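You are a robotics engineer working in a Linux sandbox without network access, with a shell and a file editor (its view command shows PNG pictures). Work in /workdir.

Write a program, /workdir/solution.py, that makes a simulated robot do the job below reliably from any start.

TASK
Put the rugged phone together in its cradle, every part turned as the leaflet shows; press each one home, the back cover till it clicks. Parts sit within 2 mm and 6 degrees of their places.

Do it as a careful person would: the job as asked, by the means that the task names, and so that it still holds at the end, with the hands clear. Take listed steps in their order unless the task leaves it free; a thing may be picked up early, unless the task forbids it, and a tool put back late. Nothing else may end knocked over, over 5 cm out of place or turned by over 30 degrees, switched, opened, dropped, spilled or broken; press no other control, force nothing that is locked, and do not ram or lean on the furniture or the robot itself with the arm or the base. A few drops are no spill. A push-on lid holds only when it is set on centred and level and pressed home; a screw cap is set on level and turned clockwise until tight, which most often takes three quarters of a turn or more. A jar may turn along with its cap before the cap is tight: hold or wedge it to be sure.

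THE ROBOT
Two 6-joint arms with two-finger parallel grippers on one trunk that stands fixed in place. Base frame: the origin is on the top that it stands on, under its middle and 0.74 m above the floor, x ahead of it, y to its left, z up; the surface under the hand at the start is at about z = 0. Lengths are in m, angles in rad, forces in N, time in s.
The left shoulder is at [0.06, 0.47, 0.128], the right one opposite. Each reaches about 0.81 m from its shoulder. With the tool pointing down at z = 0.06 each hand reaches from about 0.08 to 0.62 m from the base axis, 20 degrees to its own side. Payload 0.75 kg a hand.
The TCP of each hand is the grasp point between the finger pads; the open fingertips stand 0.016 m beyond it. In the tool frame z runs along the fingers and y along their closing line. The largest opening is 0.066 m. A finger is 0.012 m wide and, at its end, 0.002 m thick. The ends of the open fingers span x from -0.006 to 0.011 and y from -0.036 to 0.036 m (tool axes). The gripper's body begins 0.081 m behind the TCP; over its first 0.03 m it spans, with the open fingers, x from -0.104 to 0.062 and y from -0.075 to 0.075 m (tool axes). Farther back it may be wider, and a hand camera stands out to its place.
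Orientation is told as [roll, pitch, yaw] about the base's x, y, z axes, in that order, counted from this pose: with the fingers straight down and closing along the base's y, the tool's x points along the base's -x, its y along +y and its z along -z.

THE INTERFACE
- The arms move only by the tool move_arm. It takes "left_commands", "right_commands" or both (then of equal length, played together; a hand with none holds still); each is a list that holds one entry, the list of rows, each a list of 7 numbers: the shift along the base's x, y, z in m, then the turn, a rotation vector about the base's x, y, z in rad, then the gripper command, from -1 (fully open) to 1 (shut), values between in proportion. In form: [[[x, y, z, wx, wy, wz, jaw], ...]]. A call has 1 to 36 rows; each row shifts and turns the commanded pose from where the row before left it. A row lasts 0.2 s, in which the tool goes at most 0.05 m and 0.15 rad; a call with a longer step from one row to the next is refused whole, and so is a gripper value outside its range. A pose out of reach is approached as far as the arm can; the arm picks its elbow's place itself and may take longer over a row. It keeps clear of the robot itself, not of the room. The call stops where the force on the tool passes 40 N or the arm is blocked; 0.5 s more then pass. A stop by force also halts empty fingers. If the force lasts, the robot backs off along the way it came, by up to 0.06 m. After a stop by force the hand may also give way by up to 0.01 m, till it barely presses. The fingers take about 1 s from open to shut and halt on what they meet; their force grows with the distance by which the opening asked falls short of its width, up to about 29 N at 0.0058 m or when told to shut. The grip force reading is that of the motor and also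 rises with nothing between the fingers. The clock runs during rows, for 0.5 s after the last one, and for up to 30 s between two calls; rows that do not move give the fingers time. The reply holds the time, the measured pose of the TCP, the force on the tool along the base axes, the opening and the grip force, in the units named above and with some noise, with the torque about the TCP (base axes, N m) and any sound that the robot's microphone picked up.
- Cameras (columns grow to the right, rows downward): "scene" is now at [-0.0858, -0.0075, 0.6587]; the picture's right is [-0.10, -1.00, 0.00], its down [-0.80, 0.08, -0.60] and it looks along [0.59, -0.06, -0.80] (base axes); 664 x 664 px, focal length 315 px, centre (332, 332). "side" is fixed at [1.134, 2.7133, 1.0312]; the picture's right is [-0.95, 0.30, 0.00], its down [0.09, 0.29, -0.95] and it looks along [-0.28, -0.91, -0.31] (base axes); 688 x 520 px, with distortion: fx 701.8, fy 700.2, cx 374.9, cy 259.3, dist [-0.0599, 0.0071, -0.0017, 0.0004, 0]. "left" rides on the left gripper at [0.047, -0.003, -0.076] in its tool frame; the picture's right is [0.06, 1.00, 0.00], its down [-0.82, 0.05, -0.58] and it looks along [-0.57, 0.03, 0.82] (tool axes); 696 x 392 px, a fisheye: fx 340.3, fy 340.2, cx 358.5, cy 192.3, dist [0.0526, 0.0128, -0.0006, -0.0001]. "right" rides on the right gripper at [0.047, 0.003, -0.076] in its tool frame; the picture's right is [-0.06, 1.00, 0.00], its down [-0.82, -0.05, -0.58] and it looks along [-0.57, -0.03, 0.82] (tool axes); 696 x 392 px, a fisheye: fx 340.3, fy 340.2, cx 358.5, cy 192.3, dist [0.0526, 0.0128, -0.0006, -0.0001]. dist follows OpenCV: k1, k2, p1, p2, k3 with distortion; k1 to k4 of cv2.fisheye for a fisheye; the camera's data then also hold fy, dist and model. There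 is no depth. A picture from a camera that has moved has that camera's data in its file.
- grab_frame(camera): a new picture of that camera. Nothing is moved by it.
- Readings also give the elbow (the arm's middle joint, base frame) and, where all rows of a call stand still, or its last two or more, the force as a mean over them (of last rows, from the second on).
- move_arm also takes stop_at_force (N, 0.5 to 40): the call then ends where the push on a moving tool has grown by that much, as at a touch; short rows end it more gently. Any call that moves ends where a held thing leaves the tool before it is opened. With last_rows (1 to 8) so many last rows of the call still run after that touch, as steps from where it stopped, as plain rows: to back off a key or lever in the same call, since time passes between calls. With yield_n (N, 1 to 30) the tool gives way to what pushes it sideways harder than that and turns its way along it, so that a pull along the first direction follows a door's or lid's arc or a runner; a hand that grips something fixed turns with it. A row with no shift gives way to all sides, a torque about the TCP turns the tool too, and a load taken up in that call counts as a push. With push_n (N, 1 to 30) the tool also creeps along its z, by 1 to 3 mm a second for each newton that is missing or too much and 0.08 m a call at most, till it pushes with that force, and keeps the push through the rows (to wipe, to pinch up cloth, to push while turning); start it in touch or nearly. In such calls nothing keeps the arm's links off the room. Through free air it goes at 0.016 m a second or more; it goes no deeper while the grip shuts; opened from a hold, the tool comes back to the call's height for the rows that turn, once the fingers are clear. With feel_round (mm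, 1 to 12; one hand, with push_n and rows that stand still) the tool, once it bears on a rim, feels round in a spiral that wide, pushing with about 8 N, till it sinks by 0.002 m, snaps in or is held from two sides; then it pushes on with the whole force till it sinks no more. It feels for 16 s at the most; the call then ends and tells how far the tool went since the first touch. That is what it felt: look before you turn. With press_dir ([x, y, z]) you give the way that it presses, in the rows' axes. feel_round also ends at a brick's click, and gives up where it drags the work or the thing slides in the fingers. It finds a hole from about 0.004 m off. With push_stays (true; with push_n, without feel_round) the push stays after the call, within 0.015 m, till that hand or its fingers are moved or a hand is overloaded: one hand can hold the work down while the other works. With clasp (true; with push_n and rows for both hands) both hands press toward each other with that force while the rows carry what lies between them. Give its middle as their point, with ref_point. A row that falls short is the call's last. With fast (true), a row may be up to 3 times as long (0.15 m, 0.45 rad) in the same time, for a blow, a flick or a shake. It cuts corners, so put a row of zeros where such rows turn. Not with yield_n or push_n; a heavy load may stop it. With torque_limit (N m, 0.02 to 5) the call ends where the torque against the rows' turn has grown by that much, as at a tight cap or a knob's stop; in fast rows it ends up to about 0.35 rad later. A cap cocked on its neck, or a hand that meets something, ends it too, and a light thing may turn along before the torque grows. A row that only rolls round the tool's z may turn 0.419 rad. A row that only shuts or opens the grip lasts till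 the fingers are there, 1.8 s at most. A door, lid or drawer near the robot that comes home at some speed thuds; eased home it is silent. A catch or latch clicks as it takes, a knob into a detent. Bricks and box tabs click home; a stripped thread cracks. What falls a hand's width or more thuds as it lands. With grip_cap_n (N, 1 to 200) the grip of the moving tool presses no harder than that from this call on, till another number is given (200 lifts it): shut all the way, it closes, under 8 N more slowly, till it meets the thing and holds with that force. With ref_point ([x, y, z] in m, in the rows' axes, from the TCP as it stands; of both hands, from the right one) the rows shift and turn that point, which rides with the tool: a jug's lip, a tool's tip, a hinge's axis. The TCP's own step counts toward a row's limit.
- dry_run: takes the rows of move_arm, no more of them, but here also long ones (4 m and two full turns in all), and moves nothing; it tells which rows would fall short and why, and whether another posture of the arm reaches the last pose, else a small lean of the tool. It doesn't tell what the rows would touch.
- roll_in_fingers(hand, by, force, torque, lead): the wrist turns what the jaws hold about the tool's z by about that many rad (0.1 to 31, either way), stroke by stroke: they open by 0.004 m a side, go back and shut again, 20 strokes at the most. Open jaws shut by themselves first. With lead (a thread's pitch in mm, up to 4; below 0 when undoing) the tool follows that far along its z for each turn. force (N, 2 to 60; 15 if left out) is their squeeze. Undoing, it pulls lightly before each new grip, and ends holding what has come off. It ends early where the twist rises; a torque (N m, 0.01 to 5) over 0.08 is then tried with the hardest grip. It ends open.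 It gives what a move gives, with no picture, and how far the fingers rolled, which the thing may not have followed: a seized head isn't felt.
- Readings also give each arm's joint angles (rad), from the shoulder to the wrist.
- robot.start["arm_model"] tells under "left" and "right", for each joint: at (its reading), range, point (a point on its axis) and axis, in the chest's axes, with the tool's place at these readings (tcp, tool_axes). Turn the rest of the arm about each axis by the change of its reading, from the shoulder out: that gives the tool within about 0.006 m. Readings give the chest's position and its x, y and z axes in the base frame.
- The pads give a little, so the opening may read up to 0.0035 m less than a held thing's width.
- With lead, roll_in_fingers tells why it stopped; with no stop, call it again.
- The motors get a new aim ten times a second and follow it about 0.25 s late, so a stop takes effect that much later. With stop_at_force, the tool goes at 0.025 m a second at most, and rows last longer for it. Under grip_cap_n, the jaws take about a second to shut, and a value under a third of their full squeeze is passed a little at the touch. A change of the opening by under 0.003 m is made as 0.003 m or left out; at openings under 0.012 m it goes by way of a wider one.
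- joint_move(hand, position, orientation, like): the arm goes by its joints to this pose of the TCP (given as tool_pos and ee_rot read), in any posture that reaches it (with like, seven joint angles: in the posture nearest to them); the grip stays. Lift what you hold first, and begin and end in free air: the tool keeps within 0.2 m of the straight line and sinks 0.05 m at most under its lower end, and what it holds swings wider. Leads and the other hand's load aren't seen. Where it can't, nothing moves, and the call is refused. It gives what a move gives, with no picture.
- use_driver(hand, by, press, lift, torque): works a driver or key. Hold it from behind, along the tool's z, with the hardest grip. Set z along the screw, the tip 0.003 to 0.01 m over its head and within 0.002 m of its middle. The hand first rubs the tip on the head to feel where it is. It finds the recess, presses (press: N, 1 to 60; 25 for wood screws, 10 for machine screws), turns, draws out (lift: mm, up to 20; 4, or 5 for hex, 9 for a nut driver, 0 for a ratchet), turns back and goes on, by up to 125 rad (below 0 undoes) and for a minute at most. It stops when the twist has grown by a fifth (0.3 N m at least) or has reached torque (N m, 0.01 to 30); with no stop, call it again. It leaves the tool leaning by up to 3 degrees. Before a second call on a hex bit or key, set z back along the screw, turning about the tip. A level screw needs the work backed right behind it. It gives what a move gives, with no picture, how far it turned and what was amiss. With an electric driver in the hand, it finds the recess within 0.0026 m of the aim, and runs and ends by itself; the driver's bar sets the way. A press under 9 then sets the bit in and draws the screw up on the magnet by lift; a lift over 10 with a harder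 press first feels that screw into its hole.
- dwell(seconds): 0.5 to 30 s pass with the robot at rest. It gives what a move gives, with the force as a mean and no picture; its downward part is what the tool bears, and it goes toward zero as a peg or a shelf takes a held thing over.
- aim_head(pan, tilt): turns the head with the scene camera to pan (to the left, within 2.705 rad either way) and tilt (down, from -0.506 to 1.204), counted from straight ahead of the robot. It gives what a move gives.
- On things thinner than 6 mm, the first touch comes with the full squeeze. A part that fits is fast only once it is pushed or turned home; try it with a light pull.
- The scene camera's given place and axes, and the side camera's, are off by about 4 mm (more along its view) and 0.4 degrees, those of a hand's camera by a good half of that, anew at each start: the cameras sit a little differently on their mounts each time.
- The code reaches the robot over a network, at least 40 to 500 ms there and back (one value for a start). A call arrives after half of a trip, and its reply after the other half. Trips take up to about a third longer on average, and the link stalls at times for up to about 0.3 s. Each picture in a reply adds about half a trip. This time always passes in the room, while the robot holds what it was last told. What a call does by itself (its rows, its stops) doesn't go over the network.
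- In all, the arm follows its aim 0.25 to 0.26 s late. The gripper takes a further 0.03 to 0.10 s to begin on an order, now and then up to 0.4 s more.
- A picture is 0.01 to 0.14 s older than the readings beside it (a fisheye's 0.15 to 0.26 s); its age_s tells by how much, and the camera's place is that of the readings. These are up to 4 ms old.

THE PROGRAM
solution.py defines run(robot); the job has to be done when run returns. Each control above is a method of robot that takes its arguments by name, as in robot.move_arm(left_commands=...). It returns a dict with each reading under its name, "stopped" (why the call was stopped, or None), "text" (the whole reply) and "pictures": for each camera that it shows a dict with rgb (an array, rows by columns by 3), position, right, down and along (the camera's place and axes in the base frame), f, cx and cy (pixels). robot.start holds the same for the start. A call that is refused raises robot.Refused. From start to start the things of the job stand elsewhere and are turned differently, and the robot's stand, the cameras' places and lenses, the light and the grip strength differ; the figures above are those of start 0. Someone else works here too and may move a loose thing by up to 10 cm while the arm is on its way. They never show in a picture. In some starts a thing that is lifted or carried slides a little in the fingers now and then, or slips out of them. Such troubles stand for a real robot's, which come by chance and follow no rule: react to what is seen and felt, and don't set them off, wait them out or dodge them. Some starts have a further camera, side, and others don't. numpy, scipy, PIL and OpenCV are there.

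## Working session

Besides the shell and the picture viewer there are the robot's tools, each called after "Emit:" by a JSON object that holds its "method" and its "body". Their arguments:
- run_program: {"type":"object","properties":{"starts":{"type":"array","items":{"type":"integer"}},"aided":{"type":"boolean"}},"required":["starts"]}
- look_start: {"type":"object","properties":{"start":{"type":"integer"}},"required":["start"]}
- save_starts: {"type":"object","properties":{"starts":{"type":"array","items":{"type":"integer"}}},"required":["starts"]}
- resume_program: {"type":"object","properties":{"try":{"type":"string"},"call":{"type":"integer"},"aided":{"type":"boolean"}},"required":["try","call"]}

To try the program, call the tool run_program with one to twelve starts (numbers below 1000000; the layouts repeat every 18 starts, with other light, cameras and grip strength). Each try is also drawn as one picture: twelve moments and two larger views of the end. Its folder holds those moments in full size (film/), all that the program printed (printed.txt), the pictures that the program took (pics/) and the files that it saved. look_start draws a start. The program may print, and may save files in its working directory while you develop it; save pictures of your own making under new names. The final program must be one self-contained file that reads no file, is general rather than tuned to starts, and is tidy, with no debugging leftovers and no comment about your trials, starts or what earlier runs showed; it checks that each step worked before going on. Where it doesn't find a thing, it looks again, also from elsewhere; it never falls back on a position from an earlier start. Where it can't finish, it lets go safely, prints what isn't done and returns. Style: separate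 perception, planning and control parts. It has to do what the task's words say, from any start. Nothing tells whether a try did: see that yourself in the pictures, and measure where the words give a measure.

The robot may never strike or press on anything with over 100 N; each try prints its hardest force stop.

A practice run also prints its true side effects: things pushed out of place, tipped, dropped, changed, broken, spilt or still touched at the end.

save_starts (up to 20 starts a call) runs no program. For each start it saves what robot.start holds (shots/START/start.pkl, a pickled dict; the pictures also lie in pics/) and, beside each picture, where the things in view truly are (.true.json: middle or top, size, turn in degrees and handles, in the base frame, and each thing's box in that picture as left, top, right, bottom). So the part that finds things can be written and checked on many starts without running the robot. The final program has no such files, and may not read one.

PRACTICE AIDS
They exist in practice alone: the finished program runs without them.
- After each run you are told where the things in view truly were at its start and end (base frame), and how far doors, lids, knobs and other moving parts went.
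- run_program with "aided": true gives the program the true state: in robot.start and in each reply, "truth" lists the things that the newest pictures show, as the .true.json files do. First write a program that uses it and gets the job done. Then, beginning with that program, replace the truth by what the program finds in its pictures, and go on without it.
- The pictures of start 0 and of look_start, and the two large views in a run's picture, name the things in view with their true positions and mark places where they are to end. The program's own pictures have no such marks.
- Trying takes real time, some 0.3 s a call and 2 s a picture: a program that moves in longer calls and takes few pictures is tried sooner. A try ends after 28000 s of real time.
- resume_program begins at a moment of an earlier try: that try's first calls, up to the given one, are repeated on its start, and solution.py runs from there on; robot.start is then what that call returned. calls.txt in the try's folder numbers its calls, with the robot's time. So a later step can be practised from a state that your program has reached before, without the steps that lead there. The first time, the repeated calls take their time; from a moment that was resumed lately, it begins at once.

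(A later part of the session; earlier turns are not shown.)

Emit:
{"method": "run_program", "body": {"starts": [30,31,32,33], "aided": true}}

```text
start 30: the program ran to its end; ended at 3438 s after 1787 calls; force stops 0; side effects: none; picture: runs/028_start30/film.png
truly, at the start (base frame, m): phone main board middle [0.38, 0.185, 0.02], turned -82.0 degrees; earpiece middle [0.245, 0.245, 0.021], turned -15.0 degrees; earphone socket middle [0.22, -0.14, 0.021], turned -76.0 degrees; loudspeaker middle [0.29, -0.13, 0.021], turned -20.0 degrees; coin motor middle [0.38, -0.075, 0.021], turned -90.0 degrees; rugged battery middle [0.39, -0.005, 0.021], turned -85.0 degrees; shield can middle [0.405, 0.115, 0.02], turned -100.0 degrees; card reader middle [0.38, 0.065, 0.02], turned -78.0 degrees; storage module middle [0.4, 0.245, 0.02], turned -10.0 degrees; main camera middle [0.28, 0.17, 0.022], turned -75.0 degrees; wide camera middle [0.32, 0.235, 0.022], turned -102.0 degrees; front camera middle [0.215, 0.18, 0.021], turned -70.0 degrees; charging board middle [0.385, -0.135, 0.021], turned -100.0 degrees; back cover middle [0.236, -0.269, 0.02], turned -115.0 degrees; phone work board middle [0.305, 0.02, 0.009], turned -90.0 degrees; phone frame middle [0.26, 0.02, 0.014], turned -90.0 degrees
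truly, at the end (base frame, m): phone main board middle [0.26, 0.065, 0.017], turned -90.0 degrees; earpiece middle [0.234, 0.092, 0.018], turned -90.0 degrees; earphone socket middle [0.236, -0.054, 0.018], turned -90.0 degrees; loudspeaker middle [0.276, -0.035, 0.018], turned -90.0 degrees; coin motor middle [0.244, -0.035, 0.018], turned -90.0 degrees; rugged battery middle [0.26, 0.012, 0.018], turned -90.0 degrees; shield can middle [0.277, 0.066, 0.021], turned -90.0 degrees; card reader middle [0.258, 0.066, 0.021], turned 89.0 degrees; storage module middle [0.241, 0.066, 0.021], turned -91.0 degrees; main camera middle [0.285, 0.092, 0.019], turned -90.0 degrees; wide camera middle [0.266, 0.092, 0.019], turned -90.0 degrees; front camera middle [0.25, 0.092, 0.018], turned 0.0 degrees; charging board middle [0.27, -0.054, 0.018], turned -90.0 degrees; back cover middle [0.26, 0.02, 0.026], turned -90.0 degrees; yellow small plug middle [0.206, 0.401, 0.009], turned 90.0 degrees; blue flat plug middle [0.213, 0.439, 0.009], turned 90.0 degrees

start 31: the program ran to its end; ended at 1730 s after 900 calls; force stops 0; side effects: rp wide is still touched; picture: runs/028_start31/film.png
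truly, at the start (base frame, m): phone main board middle [0.38, 0.185, 0.02], turned -82.0 degrees; earpiece middle [0.245, 0.245, 0.021], turned -15.0 degrees; earphone socket middle [0.22, -0.14, 0.021], turned -76.0 degrees; loudspeaker middle [0.29, -0.13, 0.021], turned -20.0 degrees; coin motor middle [0.38, -0.075, 0.021], turned -90.0 degrees; rugged battery middle [0.39, -0.005, 0.021], turned -85.0 degrees; shield can middle [0.405, 0.115, 0.02], turned -100.0 degrees; card reader middle [0.38, 0.065, 0.02], turned -78.0 degrees; storage module middle [0.4, 0.245, 0.02], turned -10.0 degrees; main camera middle [0.28, 0.17, 0.022], turned -75.0 degrees; wide camera middle [0.32, 0.235, 0.022], turned -102.0 degrees; front camera middle [0.215, 0.18, 0.021], turned -70.0 degrees; charging board middle [0.385, -0.135, 0.021], turned -100.0 degrees; back cover middle [0.195, -0.25, 0.02], turned 153.0 degrees; phone work board middle [0.305, 0.02, 0.009], turned -90.0 degrees; phone frame middle [0.26, 0.02, 0.014], turned -90.0 degrees
truly, at the end (base frame, m): phone main board middle [0.26, 0.065, 0.017], turned -90.0 degrees; earpiece middle [0.245, 0.245, 0.021], turned -15.0 degrees; earphone socket middle [0.22, -0.14, 0.021], turned -76.0 degrees; loudspeaker middle [0.29, -0.13, 0.021], turned -20.0 degrees; rugged battery middle [0.39, -0.005, 0.021], turned -85.0 degrees; shield can middle [0.277, 0.066, 0.021], turned -90.0 degrees; card reader middle [0.258, 0.066, 0.021], turned -90.0 degrees; storage module middle [0.241, 0.066, 0.021], turned -90.0 degrees; main camera middle [0.28, 0.17, 0.022], turned -75.0 degrees; wide camera middle [0.323, 0.197, 0.048], turned 105.0 degrees; front camera middle [0.215, 0.18, 0.021], turned -70.0 degrees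; charging board middle [0.385, -0.135, 0.021], turned -100.0 degrees; back cover middle [0.195, -0.25, 0.02], turned 153.0 degrees; phone work board middle [0.305, 0.02, 0.009], turned -90.0 degrees; phone frame middle [0.26, 0.02, 0.014], turned -90.0 degrees; yellow lead middle [0.347, 0.401, 0.007]

start 32: the program ran to its end; ended at 3684 s after 2098 calls; force stops 0; side effects: none; picture: runs/028_start32/film.png
truly, at the start (base frame, m): phone main board middle [0.38, 0.185, 0.02], turned -82.0 degrees; earpiece middle [0.245, 0.245, 0.021], turned -15.0 degrees; earphone socket middle [0.22, -0.14, 0.021], turned -76.0 degrees; loudspeaker middle [0.29, -0.13, 0.021], turned -20.0 degrees; coin motor middle [0.38, -0.075, 0.021], turned -90.0 degrees; rugged battery middle [0.39, -0.005, 0.021], turned -85.0 degrees; shield can middle [0.405, 0.115, 0.02], turned -100.0 degrees; card reader middle [0.38, 0.065, 0.02], turned -78.0 degrees; storage module middle [0.4, 0.245, 0.02], turned -10.0 degrees; main camera middle [0.28, 0.17, 0.022], turned -75.0 degrees; wide camera middle [0.32, 0.235, 0.022], turned -102.0 degrees; front camera middle [0.215, 0.18, 0.021], turned -70.0 degrees; charging board middle [0.385, -0.135, 0.021], turned -100.0 degrees; back cover middle [0.303, -0.284, 0.02], turned -8.0 degrees; phone work board middle [0.305, 0.02, 0.009], turned -90.0 degrees; phone frame middle [0.26, 0.02, 0.014], turned -90.0 degrees
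truly, at the end (base frame, m): phone main board middle [0.259, 0.065, 0.017], turned -90.0 degrees; earpiece middle [0.233, 0.091, 0.018], turned -90.0 degrees; earphone socket middle [0.236, -0.054, 0.018], turned -90.0 degrees; loudspeaker middle [0.331, -0.095, 0.014], turned -89.0 degrees; coin motor middle [0.268, -0.034, 0.018], turned -141.0 degrees; rugged battery middle [0.26, 0.012, 0.018], turned -90.0 degrees; shield can middle [0.276, 0.066, 0.021], turned 90.0 degrees; card reader middle [0.257, 0.066, 0.021], turned -90.0 degrees; storage module middle [0.24, 0.066, 0.021], turned -90.0 degrees; main camera middle [0.285, 0.092, 0.019], turned -89.0 degrees; wide camera middle [0.266, 0.092, 0.019], turned -90.0 degrees; front camera middle [0.25, 0.092, 0.018], turned -91.0 degrees; charging board middle [0.27, -0.054, 0.018], turned -90.0 degrees; back cover middle [0.26, 0.02, 0.026], turned -90.0 degrees; yellow small plug middle [0.206, 0.401, 0.009], turned 90.0 degrees; blue flat plug middle [0.214, 0.439, 0.009], turned 90.0 degrees

start 33: the program ran to its end; ended at 3198 s after 1747 calls; force stops 0; side effects: none; picture: runs/028_start33/film.png
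truly, at the start (base frame, m): phone main board middle [0.43, 0.185, 0.02], turned -82.0 degrees; earpiece middle [0.295, 0.245, 0.021], turned -15.0 degrees; earphone socket middle [0.27, -0.14, 0.021], turned -76.0 degrees; loudspeaker middle [0.34, -0.13, 0.021], turned -20.0 degrees; coin motor middle [0.43, -0.075, 0.021], turned -90.0 degrees; rugged battery middle [0.44, -0.005, 0.021], turned -85.0 degrees; shield can middle [0.455, 0.115, 0.02], turned -100.0 degrees; card reader middle [0.43, 0.065, 0.02], turned -78.0 degrees; storage module middle [0.45, 0.245, 0.02], turned -10.0 degrees; main camera middle [0.33, 0.17, 0.022], turned -75.0 degrees; wide camera middle [0.37, 0.235, 0.022], turned -102.0 degrees; front camera middle [0.265, 0.18, 0.021], turned -70.0 degrees; charging board middle [0.435, -0.135, 0.021], turned -100.0 degrees; back cover middle [0.269, -0.228, 0.02], turned 171.0 degrees; phone work board middle [0.355, 0.02, 0.009], turned -90.0 degrees; phone frame middle [0.31, 0.02, 0.014], turned -90.0 degrees
truly, at the end (base frame, m): phone main board middle [0.31, 0.066, 0.017], turned -90.0 degrees; earpiece middle [0.284, 0.092, 0.018], turned -90.0 degrees; earphone socket middle [0.286, -0.053, 0.018], turned -90.0 degrees; loudspeaker middle [0.327, -0.034, 0.018], turned -90.0 degrees; coin motor middle [0.293, -0.034, 0.018], turned -90.0 degrees; rugged battery middle [0.311, 0.013, 0.018], turned -90.0 degrees; shield can middle [0.327, 0.067, 0.021], turned -90.0 degrees; card reader middle [0.308, 0.067, 0.021], turned -90.0 degrees; storage module middle [0.291, 0.067, 0.022], turned -89.0 degrees; main camera middle [0.336, 0.093, 0.019], turned -91.0 degrees; wide camera middle [0.317, 0.093, 0.019], turned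 0.0 degrees; front camera middle [0.301, 0.093, 0.018], turned -90.0 degrees; charging board middle [0.321, -0.053, 0.018], turned -90.0 degrees; back cover middle [0.311, 0.021, 0.026], turned -90.0 degrees; yellow small plug middle [0.256, 0.401, 0.009], turned 90.0 degrees; blue flat plug middle [0.264, 0.439, 0.009], turned 90.0 degrees
```

```bash
cd /workdir; for s in 30 31 32 33; do echo == $s; grep -E 'DROPPED|SEEK|SETBACK|EXC|set down|Error|RSS' runs/028_start$s/notes.txt | grep -v 'test drop' | cut -c1-150; done
```

```text
== 30
76 DROPPED main board 0.32 (array([-125.,   82.,   10.]), 'tilt', 0)
85 SEEK main board 3 1.6 [-124.88   81.87    9.98] 1.07 (array([-0.12,  0.13,  0.02, -0.34]), 'tilt', 0)
92 SEEK main board 3 1.64 [-124.79   81.62   10.06] 1.64 (array([-0.21,  0.38, -0.06, -0.16]), 'tilt', 0)
171 DROPPED storage module 0.57 (array([-125.,   52.,   10.]), 'tilt', 0)
180 SEEK storage module 3 1.84 [-125.39   51.66   10.14] 1.22 (array([ 0.39,  0.34, -0.14, -0.41]), 'tilt', 0)
187 SEEK storage module 3 1.83 [-125.17   51.49    9.6 ] 4.54 (array([   0.17,    0.51,    0.4 , -179.81]), 'tilt', 0)
271 DROPPED card reader 0.76 (array([-45.,  34.,  16.]), 'tilt', 170)
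280 SEEK card reader 3 1.31 [-44.88  33.8   21.9 ] 10.58 (array([-0.12,  0.2 , -5.9 ,  4.45]), 'tilt', 170)
287 SEEK card reader 3 1.35 [-44.98  33.8   22.29] 4.96 (array([-0.02,  0.2 , -6.29,  5.3 ]), 'tilt', 170)
320 set down [-80.  70.  10.]
346 SEEK card reader 3 1.61 [-80.01  68.27  16.24] 89.46 (array([   0.01,    2.73,   -6.24, -125.48]), 'tilt', 90)
390 set down [-80.  70.  10.]
414 SEEK card reader 3 1.77 [-80.67  69.96  10.02] 0.24 (array([-0.33,  0.04, -0.02, -0.48]), 'tilt', 0)
473 DROPPED shield can 0.54 (array([-69.,  75.,  10.]), 'tilt', 0)
482 SEEK shield can 3 1.81 [-69.03  74.81   9.76] 0.64 (array([  0.03,   0.19,   0.24, 179.4 ]), 'tilt', 0)
489 SEEK shield can 3 1.83 [-68.96  74.94   9.86] 1.57 (array([-0.04,  0.06,  0.14, -0.48]), 'tilt', 0)
548 DROPPED wide camera 0.62 (array([-126.,   28.,   10.]), 'tilt', 0)
557 SEEK wide camera 3 1.73 [-126.22   28.04    9.42] 3.31 (array([  0.22,  -0.04,   0.58, -89.85]), 'tilt', 0)
564 SEEK wide camera 3 1.72 [-125.99   27.72    9.38] 0.99 (array([ -0.01,   0.28,   0.62, -91.17]), 'tilt', 0)
621 DROPPED main camera 0.77 (array([-101.,   22.,   10.]), 'tilt', 44)
630 SEEK main camera 3 1.58 [-97.81  22.4   15.6 ] 42.32 (array([ -3.19,  -0.4 ,  -5.6 , -85.83]), 'tilt', 44)
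637 SEEK main camera 3 1.67 [-97.54  22.18  15.56] 42.99 (array([-3.46, -0.18, -5.56, 84.97]), 'tilt', 44)
657 set down [-125.   55.   10.]
740 SETBACK earpiece the left arm was stopped: stopped in row 13 (left hand): the held thing left the tool; the commanded pose is now the measured one
749 SEEK earpiece 3 1.84 [-146.86  -24.17    9.66] 1.34 (array([-0.14,  0.17,  0.34,  0.78]), 'tilt', 0)
768 set down [-140.  -20.   10.]
856 DROPPED front camera 0.69 (array([-118.,  -22.,   10.]), 'tilt', 180)
865 SEEK front camera 3 1.56 [-118.19  -22.27   17.56] 3.28 (array([ 0.19,  0.27, -7.56, -0.24]), 'tilt', 180)
872 SEEK front camera 3 1.69 [-118.15  -22.28   18.14] 1.2 (array([ 0.15,  0.28, -8.14,  1.83]), 'tilt', 180)
891 set down [-125.  -20.   10.]
915 SEEK front camera 3 1.7 [-130.06  -20.4    15.42] 89.69 (array([ 4.06,  0.4 , -5.42, 69.07]), 'tilt', 90)
934 set down [-125.  -20.   10.]
959 SEEK front camera 3 1.76 [-127.34  -21.23    9.88] 1.81 (array([ 0.34,  0.23,  0.12, 89.03]), 'tilt', 0)
1031 DROPPED earphone socket 0.52 (array([113., -32.,  10.]), 'tilt', 0)
1040 SEEK earphone socket 3 1.85 [112.61 -31.85  10.2 ] 0.19 (array([ 0.39, -0.15, -0.2 ,  0.21]), 'tilt', 0)
1047 SEEK earphone socket 3 1.82 [112.6  -31.77   9.96] 0.07 (array([   0.4 ,   -0.23,    0.04, -179.92]), 'tilt', 0)
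1135 DROPPED charging board 0.44 (array([119.,  72.,  10.]), 'tilt', 0)
1145 SEEK charging board 3 1.76 [118.65  72.29   9.74] 1.6 (array([ 0.35, -0.29,  0.26, -0.35]), 'tilt', 0)
1152 SEEK charging board 3 1.71 [118.7   72.2    9.31] 0.33 (array([ 0.3 , -0.2 ,  0.69, -0.21]), 'tilt', 0)
1254 DROPPED coin motor 0.65 (array([65., 32., 15.]), 'tilt', 22)
1264 SEEK coin motor 3 1.68 [65.17 30.67 17.54] 21.44 (array([-0.17,  1.33, -2.54,  4.73]), 'tilt', 22)
1271 SEEK coin motor 3 1.72 [65.37 30.56 17.66] 21.41 (array([  -0.37,    1.44,   -2.66, -102.93]), 'tilt', 22)
1288 set down [70. 70. 10.]
1387 DROPPED loudspeaker 0.85 (array([56., 17., 14.]), 'tilt', 9)
1397 SEEK loudspeaker 3 1.57 [56.46 16.49 15.26] 9.98 (array([-0.46,  0.51, -1.26, -0.39]), 'tilt', 9)
1415 SETBACK loudspeaker it stands proud of its pocket
1425 SEEK loudspeaker 3 1.54 [54.16 16.44 14.09] 0.6 (array([ -0.16,   0.56,  -0.09, 179.94]), 'tilt', 0)
1496 DROPPED battery 0.65 (array([15., 47., 10.]), 'tilt', 16)
1505 SEEK battery 3 1.63 [14.75 45.69 18.03] 15.81 (array([ 0.25,  1.31, -8.03,  0.32]), 'tilt', 16)
1512 SEEK battery 3 1.61 [14.71 45.6  18.03] 16.11 (array([ 0.29,  1.4 , -8.03,  0.33]), 'tilt', 16)
1545 set down [-215.  -65.   10.]
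1650 DROPPED back cover 0.31 (array([197., -18.,  10.]), 'tilt', 0)
1659 SEEK back cover 3 1.73 [197.12 -17.96   9.83] 0.31 (array([-0.12, -0.04,  0.17,  0.3 ]), 'tilt', 0)
1666 SEEK back cover 3 1.71 [196.98 -17.79   9.55] 0.29 (array([ 0.02, -0.21,  0.45,  0.36]), 'tilt', 0)
1787 RSS 326 371.13
== 31
77 DROPPED main board 0.66 (array([-86.,  40.,  10.]), 'tilt', 12)
86 SEEK main board 3 1.62 [-85.22  39.95  16.87] 12.07 (array([-0.78,  0.05, -6.87,  0.95]), 'tilt', 12)
93 SEEK main board 3 1.64 [-85.31  39.99  16.95] 11.83 (array([-0.69,  0.01, -6.95,  0.94]), 'tilt', 12)
111 set down [-95.  85.  10.]
215 DROPPED storage module 0.43 (array([-148.,   71.,   10.]), 'tilt', 0)
224 SEEK storage module 3 1.85 [-148.06   70.57    9.97] 1.92 (array([  0.06,   0.43,   0.03, 179.27]), 'tilt', 0)
231 SEEK storage module 3 1.84 [-147.96   70.44   10.33] 1.05 (array([-0.04,  0.56, -0.33, -0.16]), 'tilt', 0)
289 DROPPED card reader 0.61 (array([-53.,  57.,  10.]), 'tilt', 180)
298 SEEK card reader 3 1.61 [-53.23  57.26  14.6 ] 2.81 (array([ 0.23, -0.26, -4.6 ,  3.81]), 'tilt', 180)
305 SEEK card reader 3 1.55 [-53.24  57.15  14.17] 2.14 (array([ 0.24, -0.15, -4.17, -2.38]), 'tilt', 180)
326 set down [-50.  85.  10.]
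351 SEEK card reader 3 1.66 [-48.06  77.17  14.98] 1.17 (array([ 0.06, -0.17, -4.98, -1.79]), 'tilt', 180)
371 set down [-80.  85.  10.]
395 SEEK card reader 3 1.46 [-79.33  82.9   15.74] 89.03 (array([-0.67,  2.1 , -5.74,  2.28]), 'tilt', 90)
414 set down [-80.  85.  10.]
438 SEEK card reader 3 1.61 [-80.24  83.36  14.8 ] 2.68 (array([ 0.24, -0.36, -4.8 ,  3.84]), 'tilt', 180)
455 set down [-80.  70.  10.]
479 SEEK card reader 3 1.46 [-80.59  68.47  16.91] 89.49 (array([-1.41,  2.53, -6.91,  1.72]), 'tilt', 90)
479 SETBACK card reader it does not come to lie the right way up
487 SEEK card reader 3 1.39 [-80.34  68.57  16.32] 87.92 (array([-1.66,  2.43, -6.32, -1.94]), 'tilt', 90)
505 set down [-80.  70.  10.]
530 SEEK card reader 3 1.79 [-80.24  69.49  10.2 ] 0.41 (array([ 0.24, -0.49, -0.2 ,  0.16]), 'tilt', 0)
627 DROPPED shield can 0.45 (array([-76.,  88.,  10.]), 'tilt', 0)
636 SEEK shield can 3 1.81 [-75.76  87.88   9.6 ] 2.26 (array([ -0.24,   0.12,   0.4 , 179.33]), 'tilt', 0)
643 SEEK shield can 3 1.8 [-75.7   87.86   9.68] 2.92 (array([  -0.3 ,    0.14,    0.32, -179.78]), 'tilt', 0)
717 DROPPED wide camera 0.43 (array([-162.,   52.,   10.]), 'tilt', 180)
726 SEEK wide camera 3 1.58 [-161.68   51.72   19.13] 2.2 (array([-0.32,  0.28, -9.13,  3.36]), 'tilt', 180)
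733 SEEK wide camera 3 1.51 [-161.72   51.56   19.2 ] 2.14 (array([-0.28,  0.44, -9.2 ,  0.09]), 'tilt', 180)
763 set down [-170.   55.   10.]
788 SEEK wide camera 3 0.8 [-149.11   21.21   24.56] 7.85 (array([ -21.89,   30.79,  -14.56, -157.87]), 'tilt', 90)
811 SEEK wide camera 3 0.0 [ 76.03 -24.58  20.54] 33.3 (array([-247.03,   76.58,  -10.54,  -43.84]), 'tilt', 90)
836 SEEK wide camera 3 0.0 [ 38.35 -42.38  11.88] 89.63 (array([-209.35,   94.38,   -1.88,   14.97]), 'tilt', 90)
836 SETBACK wide camera it is not to be found
847 SEEK wide camera 3 1.54 [-174.89   49.65   16.16] 89.34 (array([  3.89,   2.35,  -6.16, -68.48]), 'tilt', 90)
885 set down [-170.   55.   10.]
886 SETBACK wide camera a move of the left arm was refused: row 1 steps farther than a row can; nothing moved
887 set down [-170.   55.   10.]
893 SETBACK wide camera the left arm was stopped: stopped in row 4 (left hand): the arm was blocked; the commanded pose is now the measured one
893 EXC failed wide camera (array([[  -0.85,    0.53,    0.  , -162.  ],
893 set down [-155.   55.   10.]
894 EXC Traceback (most recent call last):
895 set down [-170.   55.   10.]
896 set down [-170.   55.   10.]
898 set down [-170.   55.   10.]
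899 RSS 336 241.38
== 32
77 DROPPED main board 0.76 (array([-73.,  28.,  18.]), 'tilt', 0)
86 SEEK main board 3 1.58 [-72.81  28.19  18.4 ] 1.1 (array([-0.19, -0.19, -0.4 , -0.51]), 'tilt', 0)
93 SEEK main board 3 1.57 [-72.8   28.32  18.39] 1.16 (array([-0.2 , -0.32, -0.39, -0.5 ]), 'tilt', 0)
111 set down [-95.  85.  10.]
237 DROPPED storage module 0.41 (array([-152.,   75.,   10.]), 'tilt', 0)
247 SEEK storage module 3 1.85 [-151.94   75.18   10.26] 1.2 (array([-0.06, -0.18, -0.26, -0.15]), 'tilt', 0)
254 SEEK storage module 3 1.85 [-151.84   75.14   10.14] 2.19 (array([-0.16, -0.14, -0.14,  0.66]), 'tilt', 0)
324 DROPPED card reader 0.94 (array([-46.,   4.,  19.]), 'tilt', 5)
333 SEEK card reader 3 1.54 [-46.05   4.46  19.55] 7.71 (array([ 0.05, -0.46, -0.55,  0.34]), 'tilt', 5)
352 set down [-80.  70.  10.]
437 DROPPED shield can 0.92 (array([-52.,  40.,  17.]), 'tilt', 175)
446 SEEK shield can 3 1.5 [-51.78  40.4   22.97] 5.77 (array([-0.22, -0.4 , -5.97, -9.05]), 'tilt', 175)
453 SEEK shield can 3 1.52 [-51.92  40.56  22.5 ] 4.29 (array([-0.08, -0.56, -5.5 , -2.5 ]), 'tilt', 175)
473 set down [-125.   55.   10.]
495 SEEK shield can 3 1.84 [-125.39   67.74    9.88] 2.05 (array([   0.39,    0.26,    0.12, -179.77]), 'tilt', 0)
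604 DROPPED wide camera 0.61 (array([-128.,   27.,   10.]), 'tilt', 0)
613 SEEK wide camera 3 1.81 [-128.07   27.47    9.68] 1.55 (array([ 0.07, -0.47,  0.32,  0.73]), 'tilt', 0)
620 SEEK wide camera 3 1.78 [-128.15   27.43    9.71] 1.04 (array([ 0.15, -0.43,  0.29, 89.95]), 'tilt', 0)
698 DROPPED main camera 0.93 (array([-72.,  28.,  14.]), 'tilt', 10)
707 SEEK main camera 3 1.7 [-72.05  28.82  15.01] 10.98 (array([   0.05,   -0.82,   -1.01, -179.06]), 'tilt', 10)
724 set down [-80.  70.  10.]
797 DROPPED earpiece 0.31 (array([-177.,  -18.,   10.]), 'tilt', 0)
806 SEEK earpiece 3 1.68 [-177.02  -18.26    9.74] 0.9 (array([  0.02,   0.26,   0.26, 179.47]), 'tilt', 0)
813 SEEK earpiece 3 1.86 [-176.63  -18.19    9.58] 2.79 (array([-0.37,  0.19,  0.42,  0.05]), 'tilt', 0)
897 DROPPED front camera 0.43 (array([-121.,  -31.,   10.]), 'tilt', 0)
906 SEEK front camera 3 1.73 [-120.62  -31.05   10.27] 0.52 (array([ -0.38,   0.05,  -0.27, -88.83]), 'tilt', 0)
913 SEEK front camera 3 1.73 [-120.66  -30.74    9.81] 1.1 (array([-0.34, -0.26,  0.19,  0.49]), 'tilt', 0)
973 DROPPED earphone socket 0.69 (array([ 98., -31.,  10.]), 'tilt', 0)
982 SEEK earphone socket 3 1.79 [ 97.43 -30.49  10.15] 2.1 (array([ 0.57, -0.51, -0.15, -1.05]), 'tilt', 0)
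989 SEEK earphone socket 3 1.71 [ 97.48 -30.37   9.8 ] 2.7 (array([ 0.52, -0.63,  0.2 , -1.04]), 'tilt', 0)
1043 set down [115. -50.  10.]
1139 DROPPED charging board 0.88 (array([81., 21., 18.]), 'tilt', 0)
1149 SEEK charging board 3 1.55 [80.78 20.61 17.2 ] 0.5 (array([0.22, 0.39, 0.8 , 0.3 ]), 'tilt', 0)
1272 DROPPED coin motor 0.81 (array([52., 12., 13.]), 'tilt', 90)
1282 SEEK coin motor 3 1.3 [49.09  9.85 22.47] 36.0 (array([  2.91,   2.15,  -9.47, -18.49]), 'tilt', 90)
1289 SEEK coin motor 3 1.22 [49.5  10.5  23.39] 26.99 (array([  2.5 ,   1.5 , -10.39, -24.62]), 'tilt', 90)
1313 SEEK coin motor 3 0.99 [ 37.77 -46.73  20.38] 21.29 (array([14.23, 58.73, -7.38, 23.58]), 'tilt', 90)
1337 SEEK coin motor 3 1.11 [331.23 177.84  17.5 ] 14.39 (array([-279.23, -165.84,   -4.5 ,  -16.51]), 'tilt', 90)
1337 SETBACK coin motor it is not to be found
1345 SEEK coin motor 3 1.18 [55.32 10.79 24.36] 25.39 (array([ -3.32,   1.21, -11.36,  -5.2 ]), 'tilt', 90)
1352 SEEK coin motor 3 1.27 [53.55 11.27 24.57] 6.28 (array([ -1.55,   0.73, -11.57,  -9.32]), 'tilt', 90)
1376 SEEK coin motor 3 0.0 [330.54 177.57  16.46] 29.92 (array([-278.54, -165.57,   -3.46,   -6.08]), 'tilt', 90)
1400 SEEK coin motor 3 1.11 [330.77 177.63  18.6 ] 18.34 (array([-278.77, -165.63,   -5.6 ,    8.19]), 'tilt', 90)
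1400 SETBACK coin motor it is not to be found
1408 SEEK coin motor 3 0.0 [52.97 13.03 15.73] 51.95 (array([ -0.97,  -1.03,  -2.73, -34.43]), 'tilt', 90)
1432 SEEK coin motor 3 1.15 [330.6  177.85  17.53] 16.27 (array([-278.6 , -165.85,   -4.53,   -9.66]), 'tilt', 90)
1456 SEEK coin motor 3 1.06 [331.82 178.74  17.29] 18.14 (array([-279.82, -166.74,   -4.29,   23.17]), 'tilt', 90)
1456 SETBACK coin motor it is not to be found
1456 EXC failed coin motor (array([[-0.02, -1.  ,  0.  , 52.  ],
1478 DROPPED loudspeaker 0.56 (array([107.,  31.,  10.]), 'tilt', 90)
1488 SEEK loudspeaker 3 1.52 [102.61  29.58  18.27] 88.26 (array([ 4.39,  1.42, -8.27,  1.06]), 'tilt', 90)
1495 SEEK loudspeaker 3 1.46 [102.55  29.68  18.67] 89.36 (array([ 4.45,  1.32, -8.67,  0.2 ]), 'tilt', 90)
1529 set down [145.  70.  10.]
1552 SEEK loudspeaker 3 1.81 [145.31  68.85  10.06] 1.03 (array([ 0.69,  0.15, -0.06, -0.36]), 'tilt', 0)
1624 SETBACK loudspeaker it did not go into its pocket
1625 set down [115.  70.  10.]
1650 SEEK loudspeaker 3 1.6 [113.42  70.07   9.92] 0.46 (array([ 0.58, -0.07,  0.08, -0.09]), 'tilt', 0)
1720 SETBACK loudspeaker it did not go into its pocket
1720 set down [115.  70.  10.]
1746 SEEK loudspeaker 3 1.78 [114.62  70.34   9.71] 1.5 (array([  0.38,   0.66,   0.29, 179.71]), 'tilt', 0)
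1815 SETBACK loudspeaker it did not go into its pocket
1815 EXC failed loudspeaker (array([[ 1.  , -0.02,  0.  , 55.  ],
1816 set down [115.  70.  10.]
1857 DROPPED battery 0.71 (array([14., 38., 16.]), 'tilt', 4)
1866 SEEK battery 3 1.63 [14.2  37.82 18.05] 4.46 (array([-0.2 ,  0.18, -2.05, -0.05]), 'tilt', 4)
1873 SEEK battery 3 1.64 [14.13 37.56 18.39] 4.47 (array([-0.13,  0.44, -2.39,  0.02]), 'tilt', 4)
1892 set down [-215.  -65.   10.]
1990 DROPPED back cover 0.55 (array([136.,  20.,  10.]), 'tilt', 5)
2000 SEEK back cover 3 1.65 [134.94  20.14  16.05] 5.16 (array([ 1.06, -0.14, -6.05,  0.42]), 'tilt', 5)
2007 SEEK back cover 3 1.66 [134.83  20.33  16.1 ] 5.19 (array([ 1.17, -0.33, -6.1 ,  0.43]), 'tilt', 5)
2024 set down [250.  25.  10.]
2098 RSS 317 444.92
== 33
92 DROPPED main board 0.84 (array([-65.,  20.,  16.]), 'tilt', 2)
101 SEEK main board 3 1.57 [-64.87  20.88  17.34] 2.73 (array([-0.13, -0.88, -1.34,  0.2 ]), 'tilt', 2)
108 SEEK main board 3 1.56 [-64.83  20.53  17.38] 2.56 (array([-0.17, -0.53, -1.38,  0.19]), 'tilt', 2)
143 set down [-95.  85.  10.]
232 SETBACK main board it does not lie in its pocket
241 SEEK main board 3 1.62 [-51.77   9.27  16.68] 0.73 (array([-0.23, -0.27,  0.32,  0.11]), 'tilt', 0)
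324 DROPPED storage module 0.72 (array([-98.,  24.,  10.]), 'tilt', 45)
333 SEEK storage module 3 1.69 [-96.23  23.55  16.09] 45.82 (array([-1.77,  0.45, -6.09,  5.43]), 'tilt', 45)
340 SEEK storage module 3 1.75 [-96.54  23.59  16.19] 44.61 (array([-1.46,  0.41, -6.19,  5.53]), 'tilt', 45)
359 set down [-125.   55.   10.]
437 DROPPED card reader 0.47 (array([-46.,  64.,  10.]), 'tilt', 0)
446 SEEK card reader 3 1.75 [-46.37  64.43  10.37] 4.01 (array([ 0.37, -0.43, -0.37,  0.34]), 'tilt', 0)
453 SEEK card reader 3 1.78 [-46.35  64.38   9.78] 1.0 (array([ 0.35, -0.38,  0.22,  0.01]), 'tilt', 0)
509 DROPPED shield can 0.78 (array([-56.,  44.,  10.]), 'tilt', 36)
518 SEEK shield can 3 1.66 [-55.6   42.64  14.46] 36.26 (array([  -0.4 ,    1.36,   -4.46, -170.68]), 'tilt', 36)
525 SEEK shield can 3 1.65 [-55.75  42.38  14.3 ] 35.87 (array([-0.25,  1.62, -4.3 ,  0.4 ]), 'tilt', 36)
541 set down [-80.  70.  10.]
642 DROPPED wide camera 0.52 (array([-142.,   39.,   10.]), 'tilt', 90)
651 SEEK wide camera 3 1.49 [-145.87   35.48   16.6 ] 88.99 (array([ 3.87,  3.52, -6.6 , -0.17]), 'tilt', 90)
658 SEEK wide camera 3 1.38 [-146.03   35.52   16.64] 88.8 (array([ 4.03,  3.48, -6.64,  0.92]), 'tilt', 90)
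691 set down [-170.   55.   10.]
716 SEEK wide camera 3 1.77 [-170.14   53.74    9.  ] 1.32 (array([  0.14,   0.26,   1.  , 179.98]), 'tilt', 0)
778 DROPPED main camera 0.4 (array([-119.,   21.,   10.]), 'tilt', 0)
787 SEEK main camera 3 1.83 [-119.03   20.44   10.23] 1.26 (array([ 0.03,  0.56, -0.23, 90.84]), 'tilt', 0)
794 SEEK main camera 3 1.84 [-118.93   20.58   10.04] 0.98 (array([ -0.07,   0.42,  -0.04, -90.2 ]), 'tilt', 0)
852 DROPPED earpiece 0.39 (array([-166.,  -19.,   10.]), 'tilt', 0)
862 SEEK earpiece 3 1.65 [-165.54  -19.06   10.02] 2.7 (array([-0.46,  0.06, -0.02, -0.  ]), 'tilt', 0)
869 SEEK earpiece 3 1.86 [-165.48  -19.16    9.22] 1.59 (array([-0.52,  0.16,  0.78,  1.09]), 'tilt', 0)
964 DROPPED front camera 0.75 (array([-94., -18.,  17.]), 'tilt', 0)
973 SEEK front camera 3 1.58 [-93.87 -18.18  17.19] 0.49 (array([-0.13,  0.18, -0.19, 91.32]), 'tilt', 0)
980 SEEK front camera 3 1.56 [-93.94 -18.43  17.44] 0.17 (array([ -0.06,   0.43,  -0.44, -88.59]), 'tilt', 0)
1050 DROPPED earphone socket 0.43 (array([122., -34.,  10.]), 'tilt', 0)
1059 SEEK earphone socket 3 1.84 [121.67 -33.92  10.21] 0.9 (array([ 0.33, -0.08, -0.21,  0.43]), 'tilt', 0)
1066 SEEK earphone socket 3 1.81 [121.57 -33.67  10.06] 2.22 (array([ 0.43, -0.33, -0.06, -0.38]), 'tilt', 0)
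1138 DROPPED charging board 0.89 (array([79., 23., 18.]), 'tilt', 0)
1148 SEEK charging board 3 1.61 [79.09 23.24 17.66] 0.93 (array([-0.09, -0.24,  0.34,  0.32]), 'tilt', 0)
1155 SEEK charging board 3 1.58 [79.16 23.25 17.73] 0.81 (array([-0.16, -0.25,  0.27,  0.34]), 'tilt', 0)
1282 DROPPED coin motor 0.32 (array([82., 77., 10.]), 'tilt', 0)
1292 SEEK coin motor 3 1.84 [81.28 76.92  9.87] 1.95 (array([ 0.72,  0.08,  0.13, 17.42]), 'tilt', 0)
1299 SEEK coin motor 3 1.81 [81.27 76.59  9.72] 1.97 (array([  0.73,   0.41,   0.28, -15.09]), 'tilt', 0)
1396 DROPPED loudspeaker 0.46 (array([108.,  27.,  10.]), 'tilt', 0)
1406 SEEK loudspeaker 3 1.79 [108.45  27.08   9.72] 1.24 (array([-0.45, -0.08,  0.28, -0.03]), 'tilt', 0)
1413 SEEK loudspeaker 3 1.79 [108.    26.97   9.42] 0.16 (array([0.  , 0.03, 0.58, 0.03]), 'tilt', 0)
1486 DROPPED battery 0.78 (array([11., 29., 16.]), 'tilt', 2)
1496 SEEK battery 3 1.58 [10.93 28.84 17.91] 2.09 (array([ 0.07,  0.16, -1.91,  0.  ]), 'tilt', 2)
1503 SEEK battery 3 1.59 [11.07 28.88 18.17] 0.93 (array([-0.07,  0.12, -2.17, -0.16]), 'tilt', 2)
1523 set down [-215.  -65.   10.]
1624 DROPPED back cover 0.7 (array([ 73., -12.,  16.]), 'tilt', 2)
1635 SEEK back cover 3 1.64 [ 72.71 -11.94  19.3 ] 2.43 (array([ 0.29, -0.06, -3.3 , -0.12]), 'tilt', 2)
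1642 SEEK back cover 3 1.61 [ 72.6  -12.09  19.58] 2.27 (array([ 0.4 ,  0.09, -3.58, -0.18]), 'tilt', 2)
1661 set down [235.  55.  10.]
1747 RSS 319 358.36
```

```bash
cd /workdir && sed -n '/^847 stray/,$p' runs/028_start31/notes.txt | cut -c1-200 | head -90
```

```text
847 stray 0.85 0.42
847 SEEK wide camera 3 1.54 [-174.89   49.65   16.16] 89.34 (array([  3.89,   2.35,  -6.16, -68.48]), 'tilt', 90)
847 pick wide camera left [ 0.   -0.84 -0.54] 0 14.0
850 look left seen 0 0.00 [0. 0. 0. 0. 0. 0.]
850 located 55.0 0.89 [-175.05   48.96   16.09] 125.95 (array([  4.05,   3.04,  -6.09, -68.47]), 'tilt', 90)
850 mark wide camera 0.0 0.0
851 hover [10.66 -1.82 -8.37  2.   -0.57  2.41]
852 hover [ 9.94 -2.52 -6.51  1.67 -0.32  2.37]
853 hover [ 9.44 -2.2  -4.91  1.97 -0.31  2.16]
854 hover [ 8.31 -3.14 -3.6   1.85  0.12  2.11]
861 look left seen 0 0.00 [0. 0. 0. 0. 0. 0.]
861 located 110.0 0.5 [-175.02   49.36   15.95] 125.95 (array([  4.02,   2.64,  -5.95, -68.46]), 'tilt', 90)
861 mark wide camera 0.0 0.0
861 gate [ 4.69  2.94 -0.46  2.51 -0.46  2.83]
863 hover [ 6.65  5.43 11.    2.66 -0.57  2.82]
864 hover [ 4.91  3.8   8.41  2.17 -0.15  2.92]
865 hover [ 4.58  3.3   7.03  2.07 -0.01  2.82]
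866 hover [4.79 1.3  5.84 2.01 0.16 2.51]
875 look left seen 0 0.00 [0. 0. 0. 0. 0. 0.]
875 located 110.0 0.6 [-175.09   49.37   15.81] 125.95 (array([  4.09,   2.63,  -5.81, -68.45]), 'tilt', 90)
875 mark wide camera 0.0 0.0
875 gate [ 2.13  1.24 -1.62  1.53  0.76  2.8 ]
881 glide [-0.17 -0.32  0.12  1.17  1.23  2.95] [-0.11  0.6   1.1 ]
882 rested [-0.17 -0.32  0.32  1.17  1.22  2.94] [0.65 2.31 0.1 ]
883 grip 12.9 13.9 [-0.27 -0.32  0.22  1.17  1.23  2.95] [ 0.51  1.3  -0.05]
885 look left seen 0 0.00 [0. 0. 0. 0. 0. 0.]
885 slid 0.83 0.92 [-0.64  0.    0.26  0.01 -3.88 -0.05]
885 hold 24.0 0.83 [ 3.33 -0.    2.17] [-0.49 -0.   -0.   -0.   -2.81  0.  ] 12.9
885 CHECKPOINT
885 set down [-170.   55.   10.]
886 SETBACK wide camera a move of the left arm was refused: row 1 steps farther than a row can; nothing moved
886 CHECKPOINT
887 set down [-170.   55.   10.]
889 hover [  4.6    0.97  -4.07   9.25 -24.05  -1.  ]
890 hover [  0.57   6.84  -0.11   4.06 -17.78  -0.21]
891 hover [ -2.43   8.07  -1.67  -0.77 -13.97   1.64]
892 hover [ -7.58   8.08 -14.17  -3.93 -10.86   2.52]
893 SETBACK wide camera the left arm was stopped: stopped in row 4 (left hand): the arm was blocked; the commanded pose is now the measured one
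893 CHECKPOINT
893 EXC failed wide camera (array([[  -0.85,    0.53,    0.  , -162.  ],
       [  -0.53,   -0.85,    0.  ,   47.  ],
       [   0.  ,    0.  ,    1.  ,   42.  ],
       [   0.  ,    0.  ,    0.  ,    1.  ]]), 'tilt', 25)
893 set down [-155.   55.   10.]
894 EXC Traceback (most recent call last):
  File "solution.py", line 1989, in main
    try: job.install(part)
         ~~~~~~~~~~~^^^^^^
  File "solution.py", line 1909, in install
    raise Setback(f"the {part.name} could not be put in")
sol.Setback: the wide camera could not be put in

During handling of the above exception, another exception occurred:

Traceback (most recent call last):
  File "solution.py", line 1993, in main
    job.let_go(); job.bench.places.pop(part, None)
    ~~~~~~~~~~^^
  File "solution.py", line 1880, in let_go
    self.set_down()
    ~~~~~~~~~~~~~^^
  File "solution.py", line 1771, in set_down
    arm.move(arm.over(target, CARRY - MAT_TOP), pace=12)
    ~~~~~~~~^^^^^^^^^^^^^^^^^^^^^^^^^^^^^^^^^^^^^^^^^^^^
  File "solution.py", line 1375, in move
    self.follow(batch, rest)
    ~~~~~~~~~~~^^^^^^^^^^^^^
  File "solution.py", line 1356, in follow
    self.steer(aims, rest)
    ~~~~~~~~~~^^^^^^^^^^^^
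  File "solution.py", line 1345, in steer
    self.send([step_between(*pair) for pair in zip(poses, poses[1:])] + [np.zeros(6)] * rest)
    ~~~~~~~~~^^^^^^^^^^^^^^^^^^^^^^^^^^^^^^^^^^^^^^^^^^^^^^^^^^^^^^^^^^^^^^^^^^^^^^^^^^^^^^^^
  File "solution.py", line 1335, in send
    raise Setback(f"the {self.name} arm was stopped: {reply['stopped']}")
sol.Setback: the left arm was stopped: stopped in row 5 (left hand): the arm was blocked; the commanded pose is now the measured one

895 set down [-170.   55.   10.]
896 set down [-170.   55.   10.]
898 set down [-170.   55.   10.]
899 RSS 336 241.38
```

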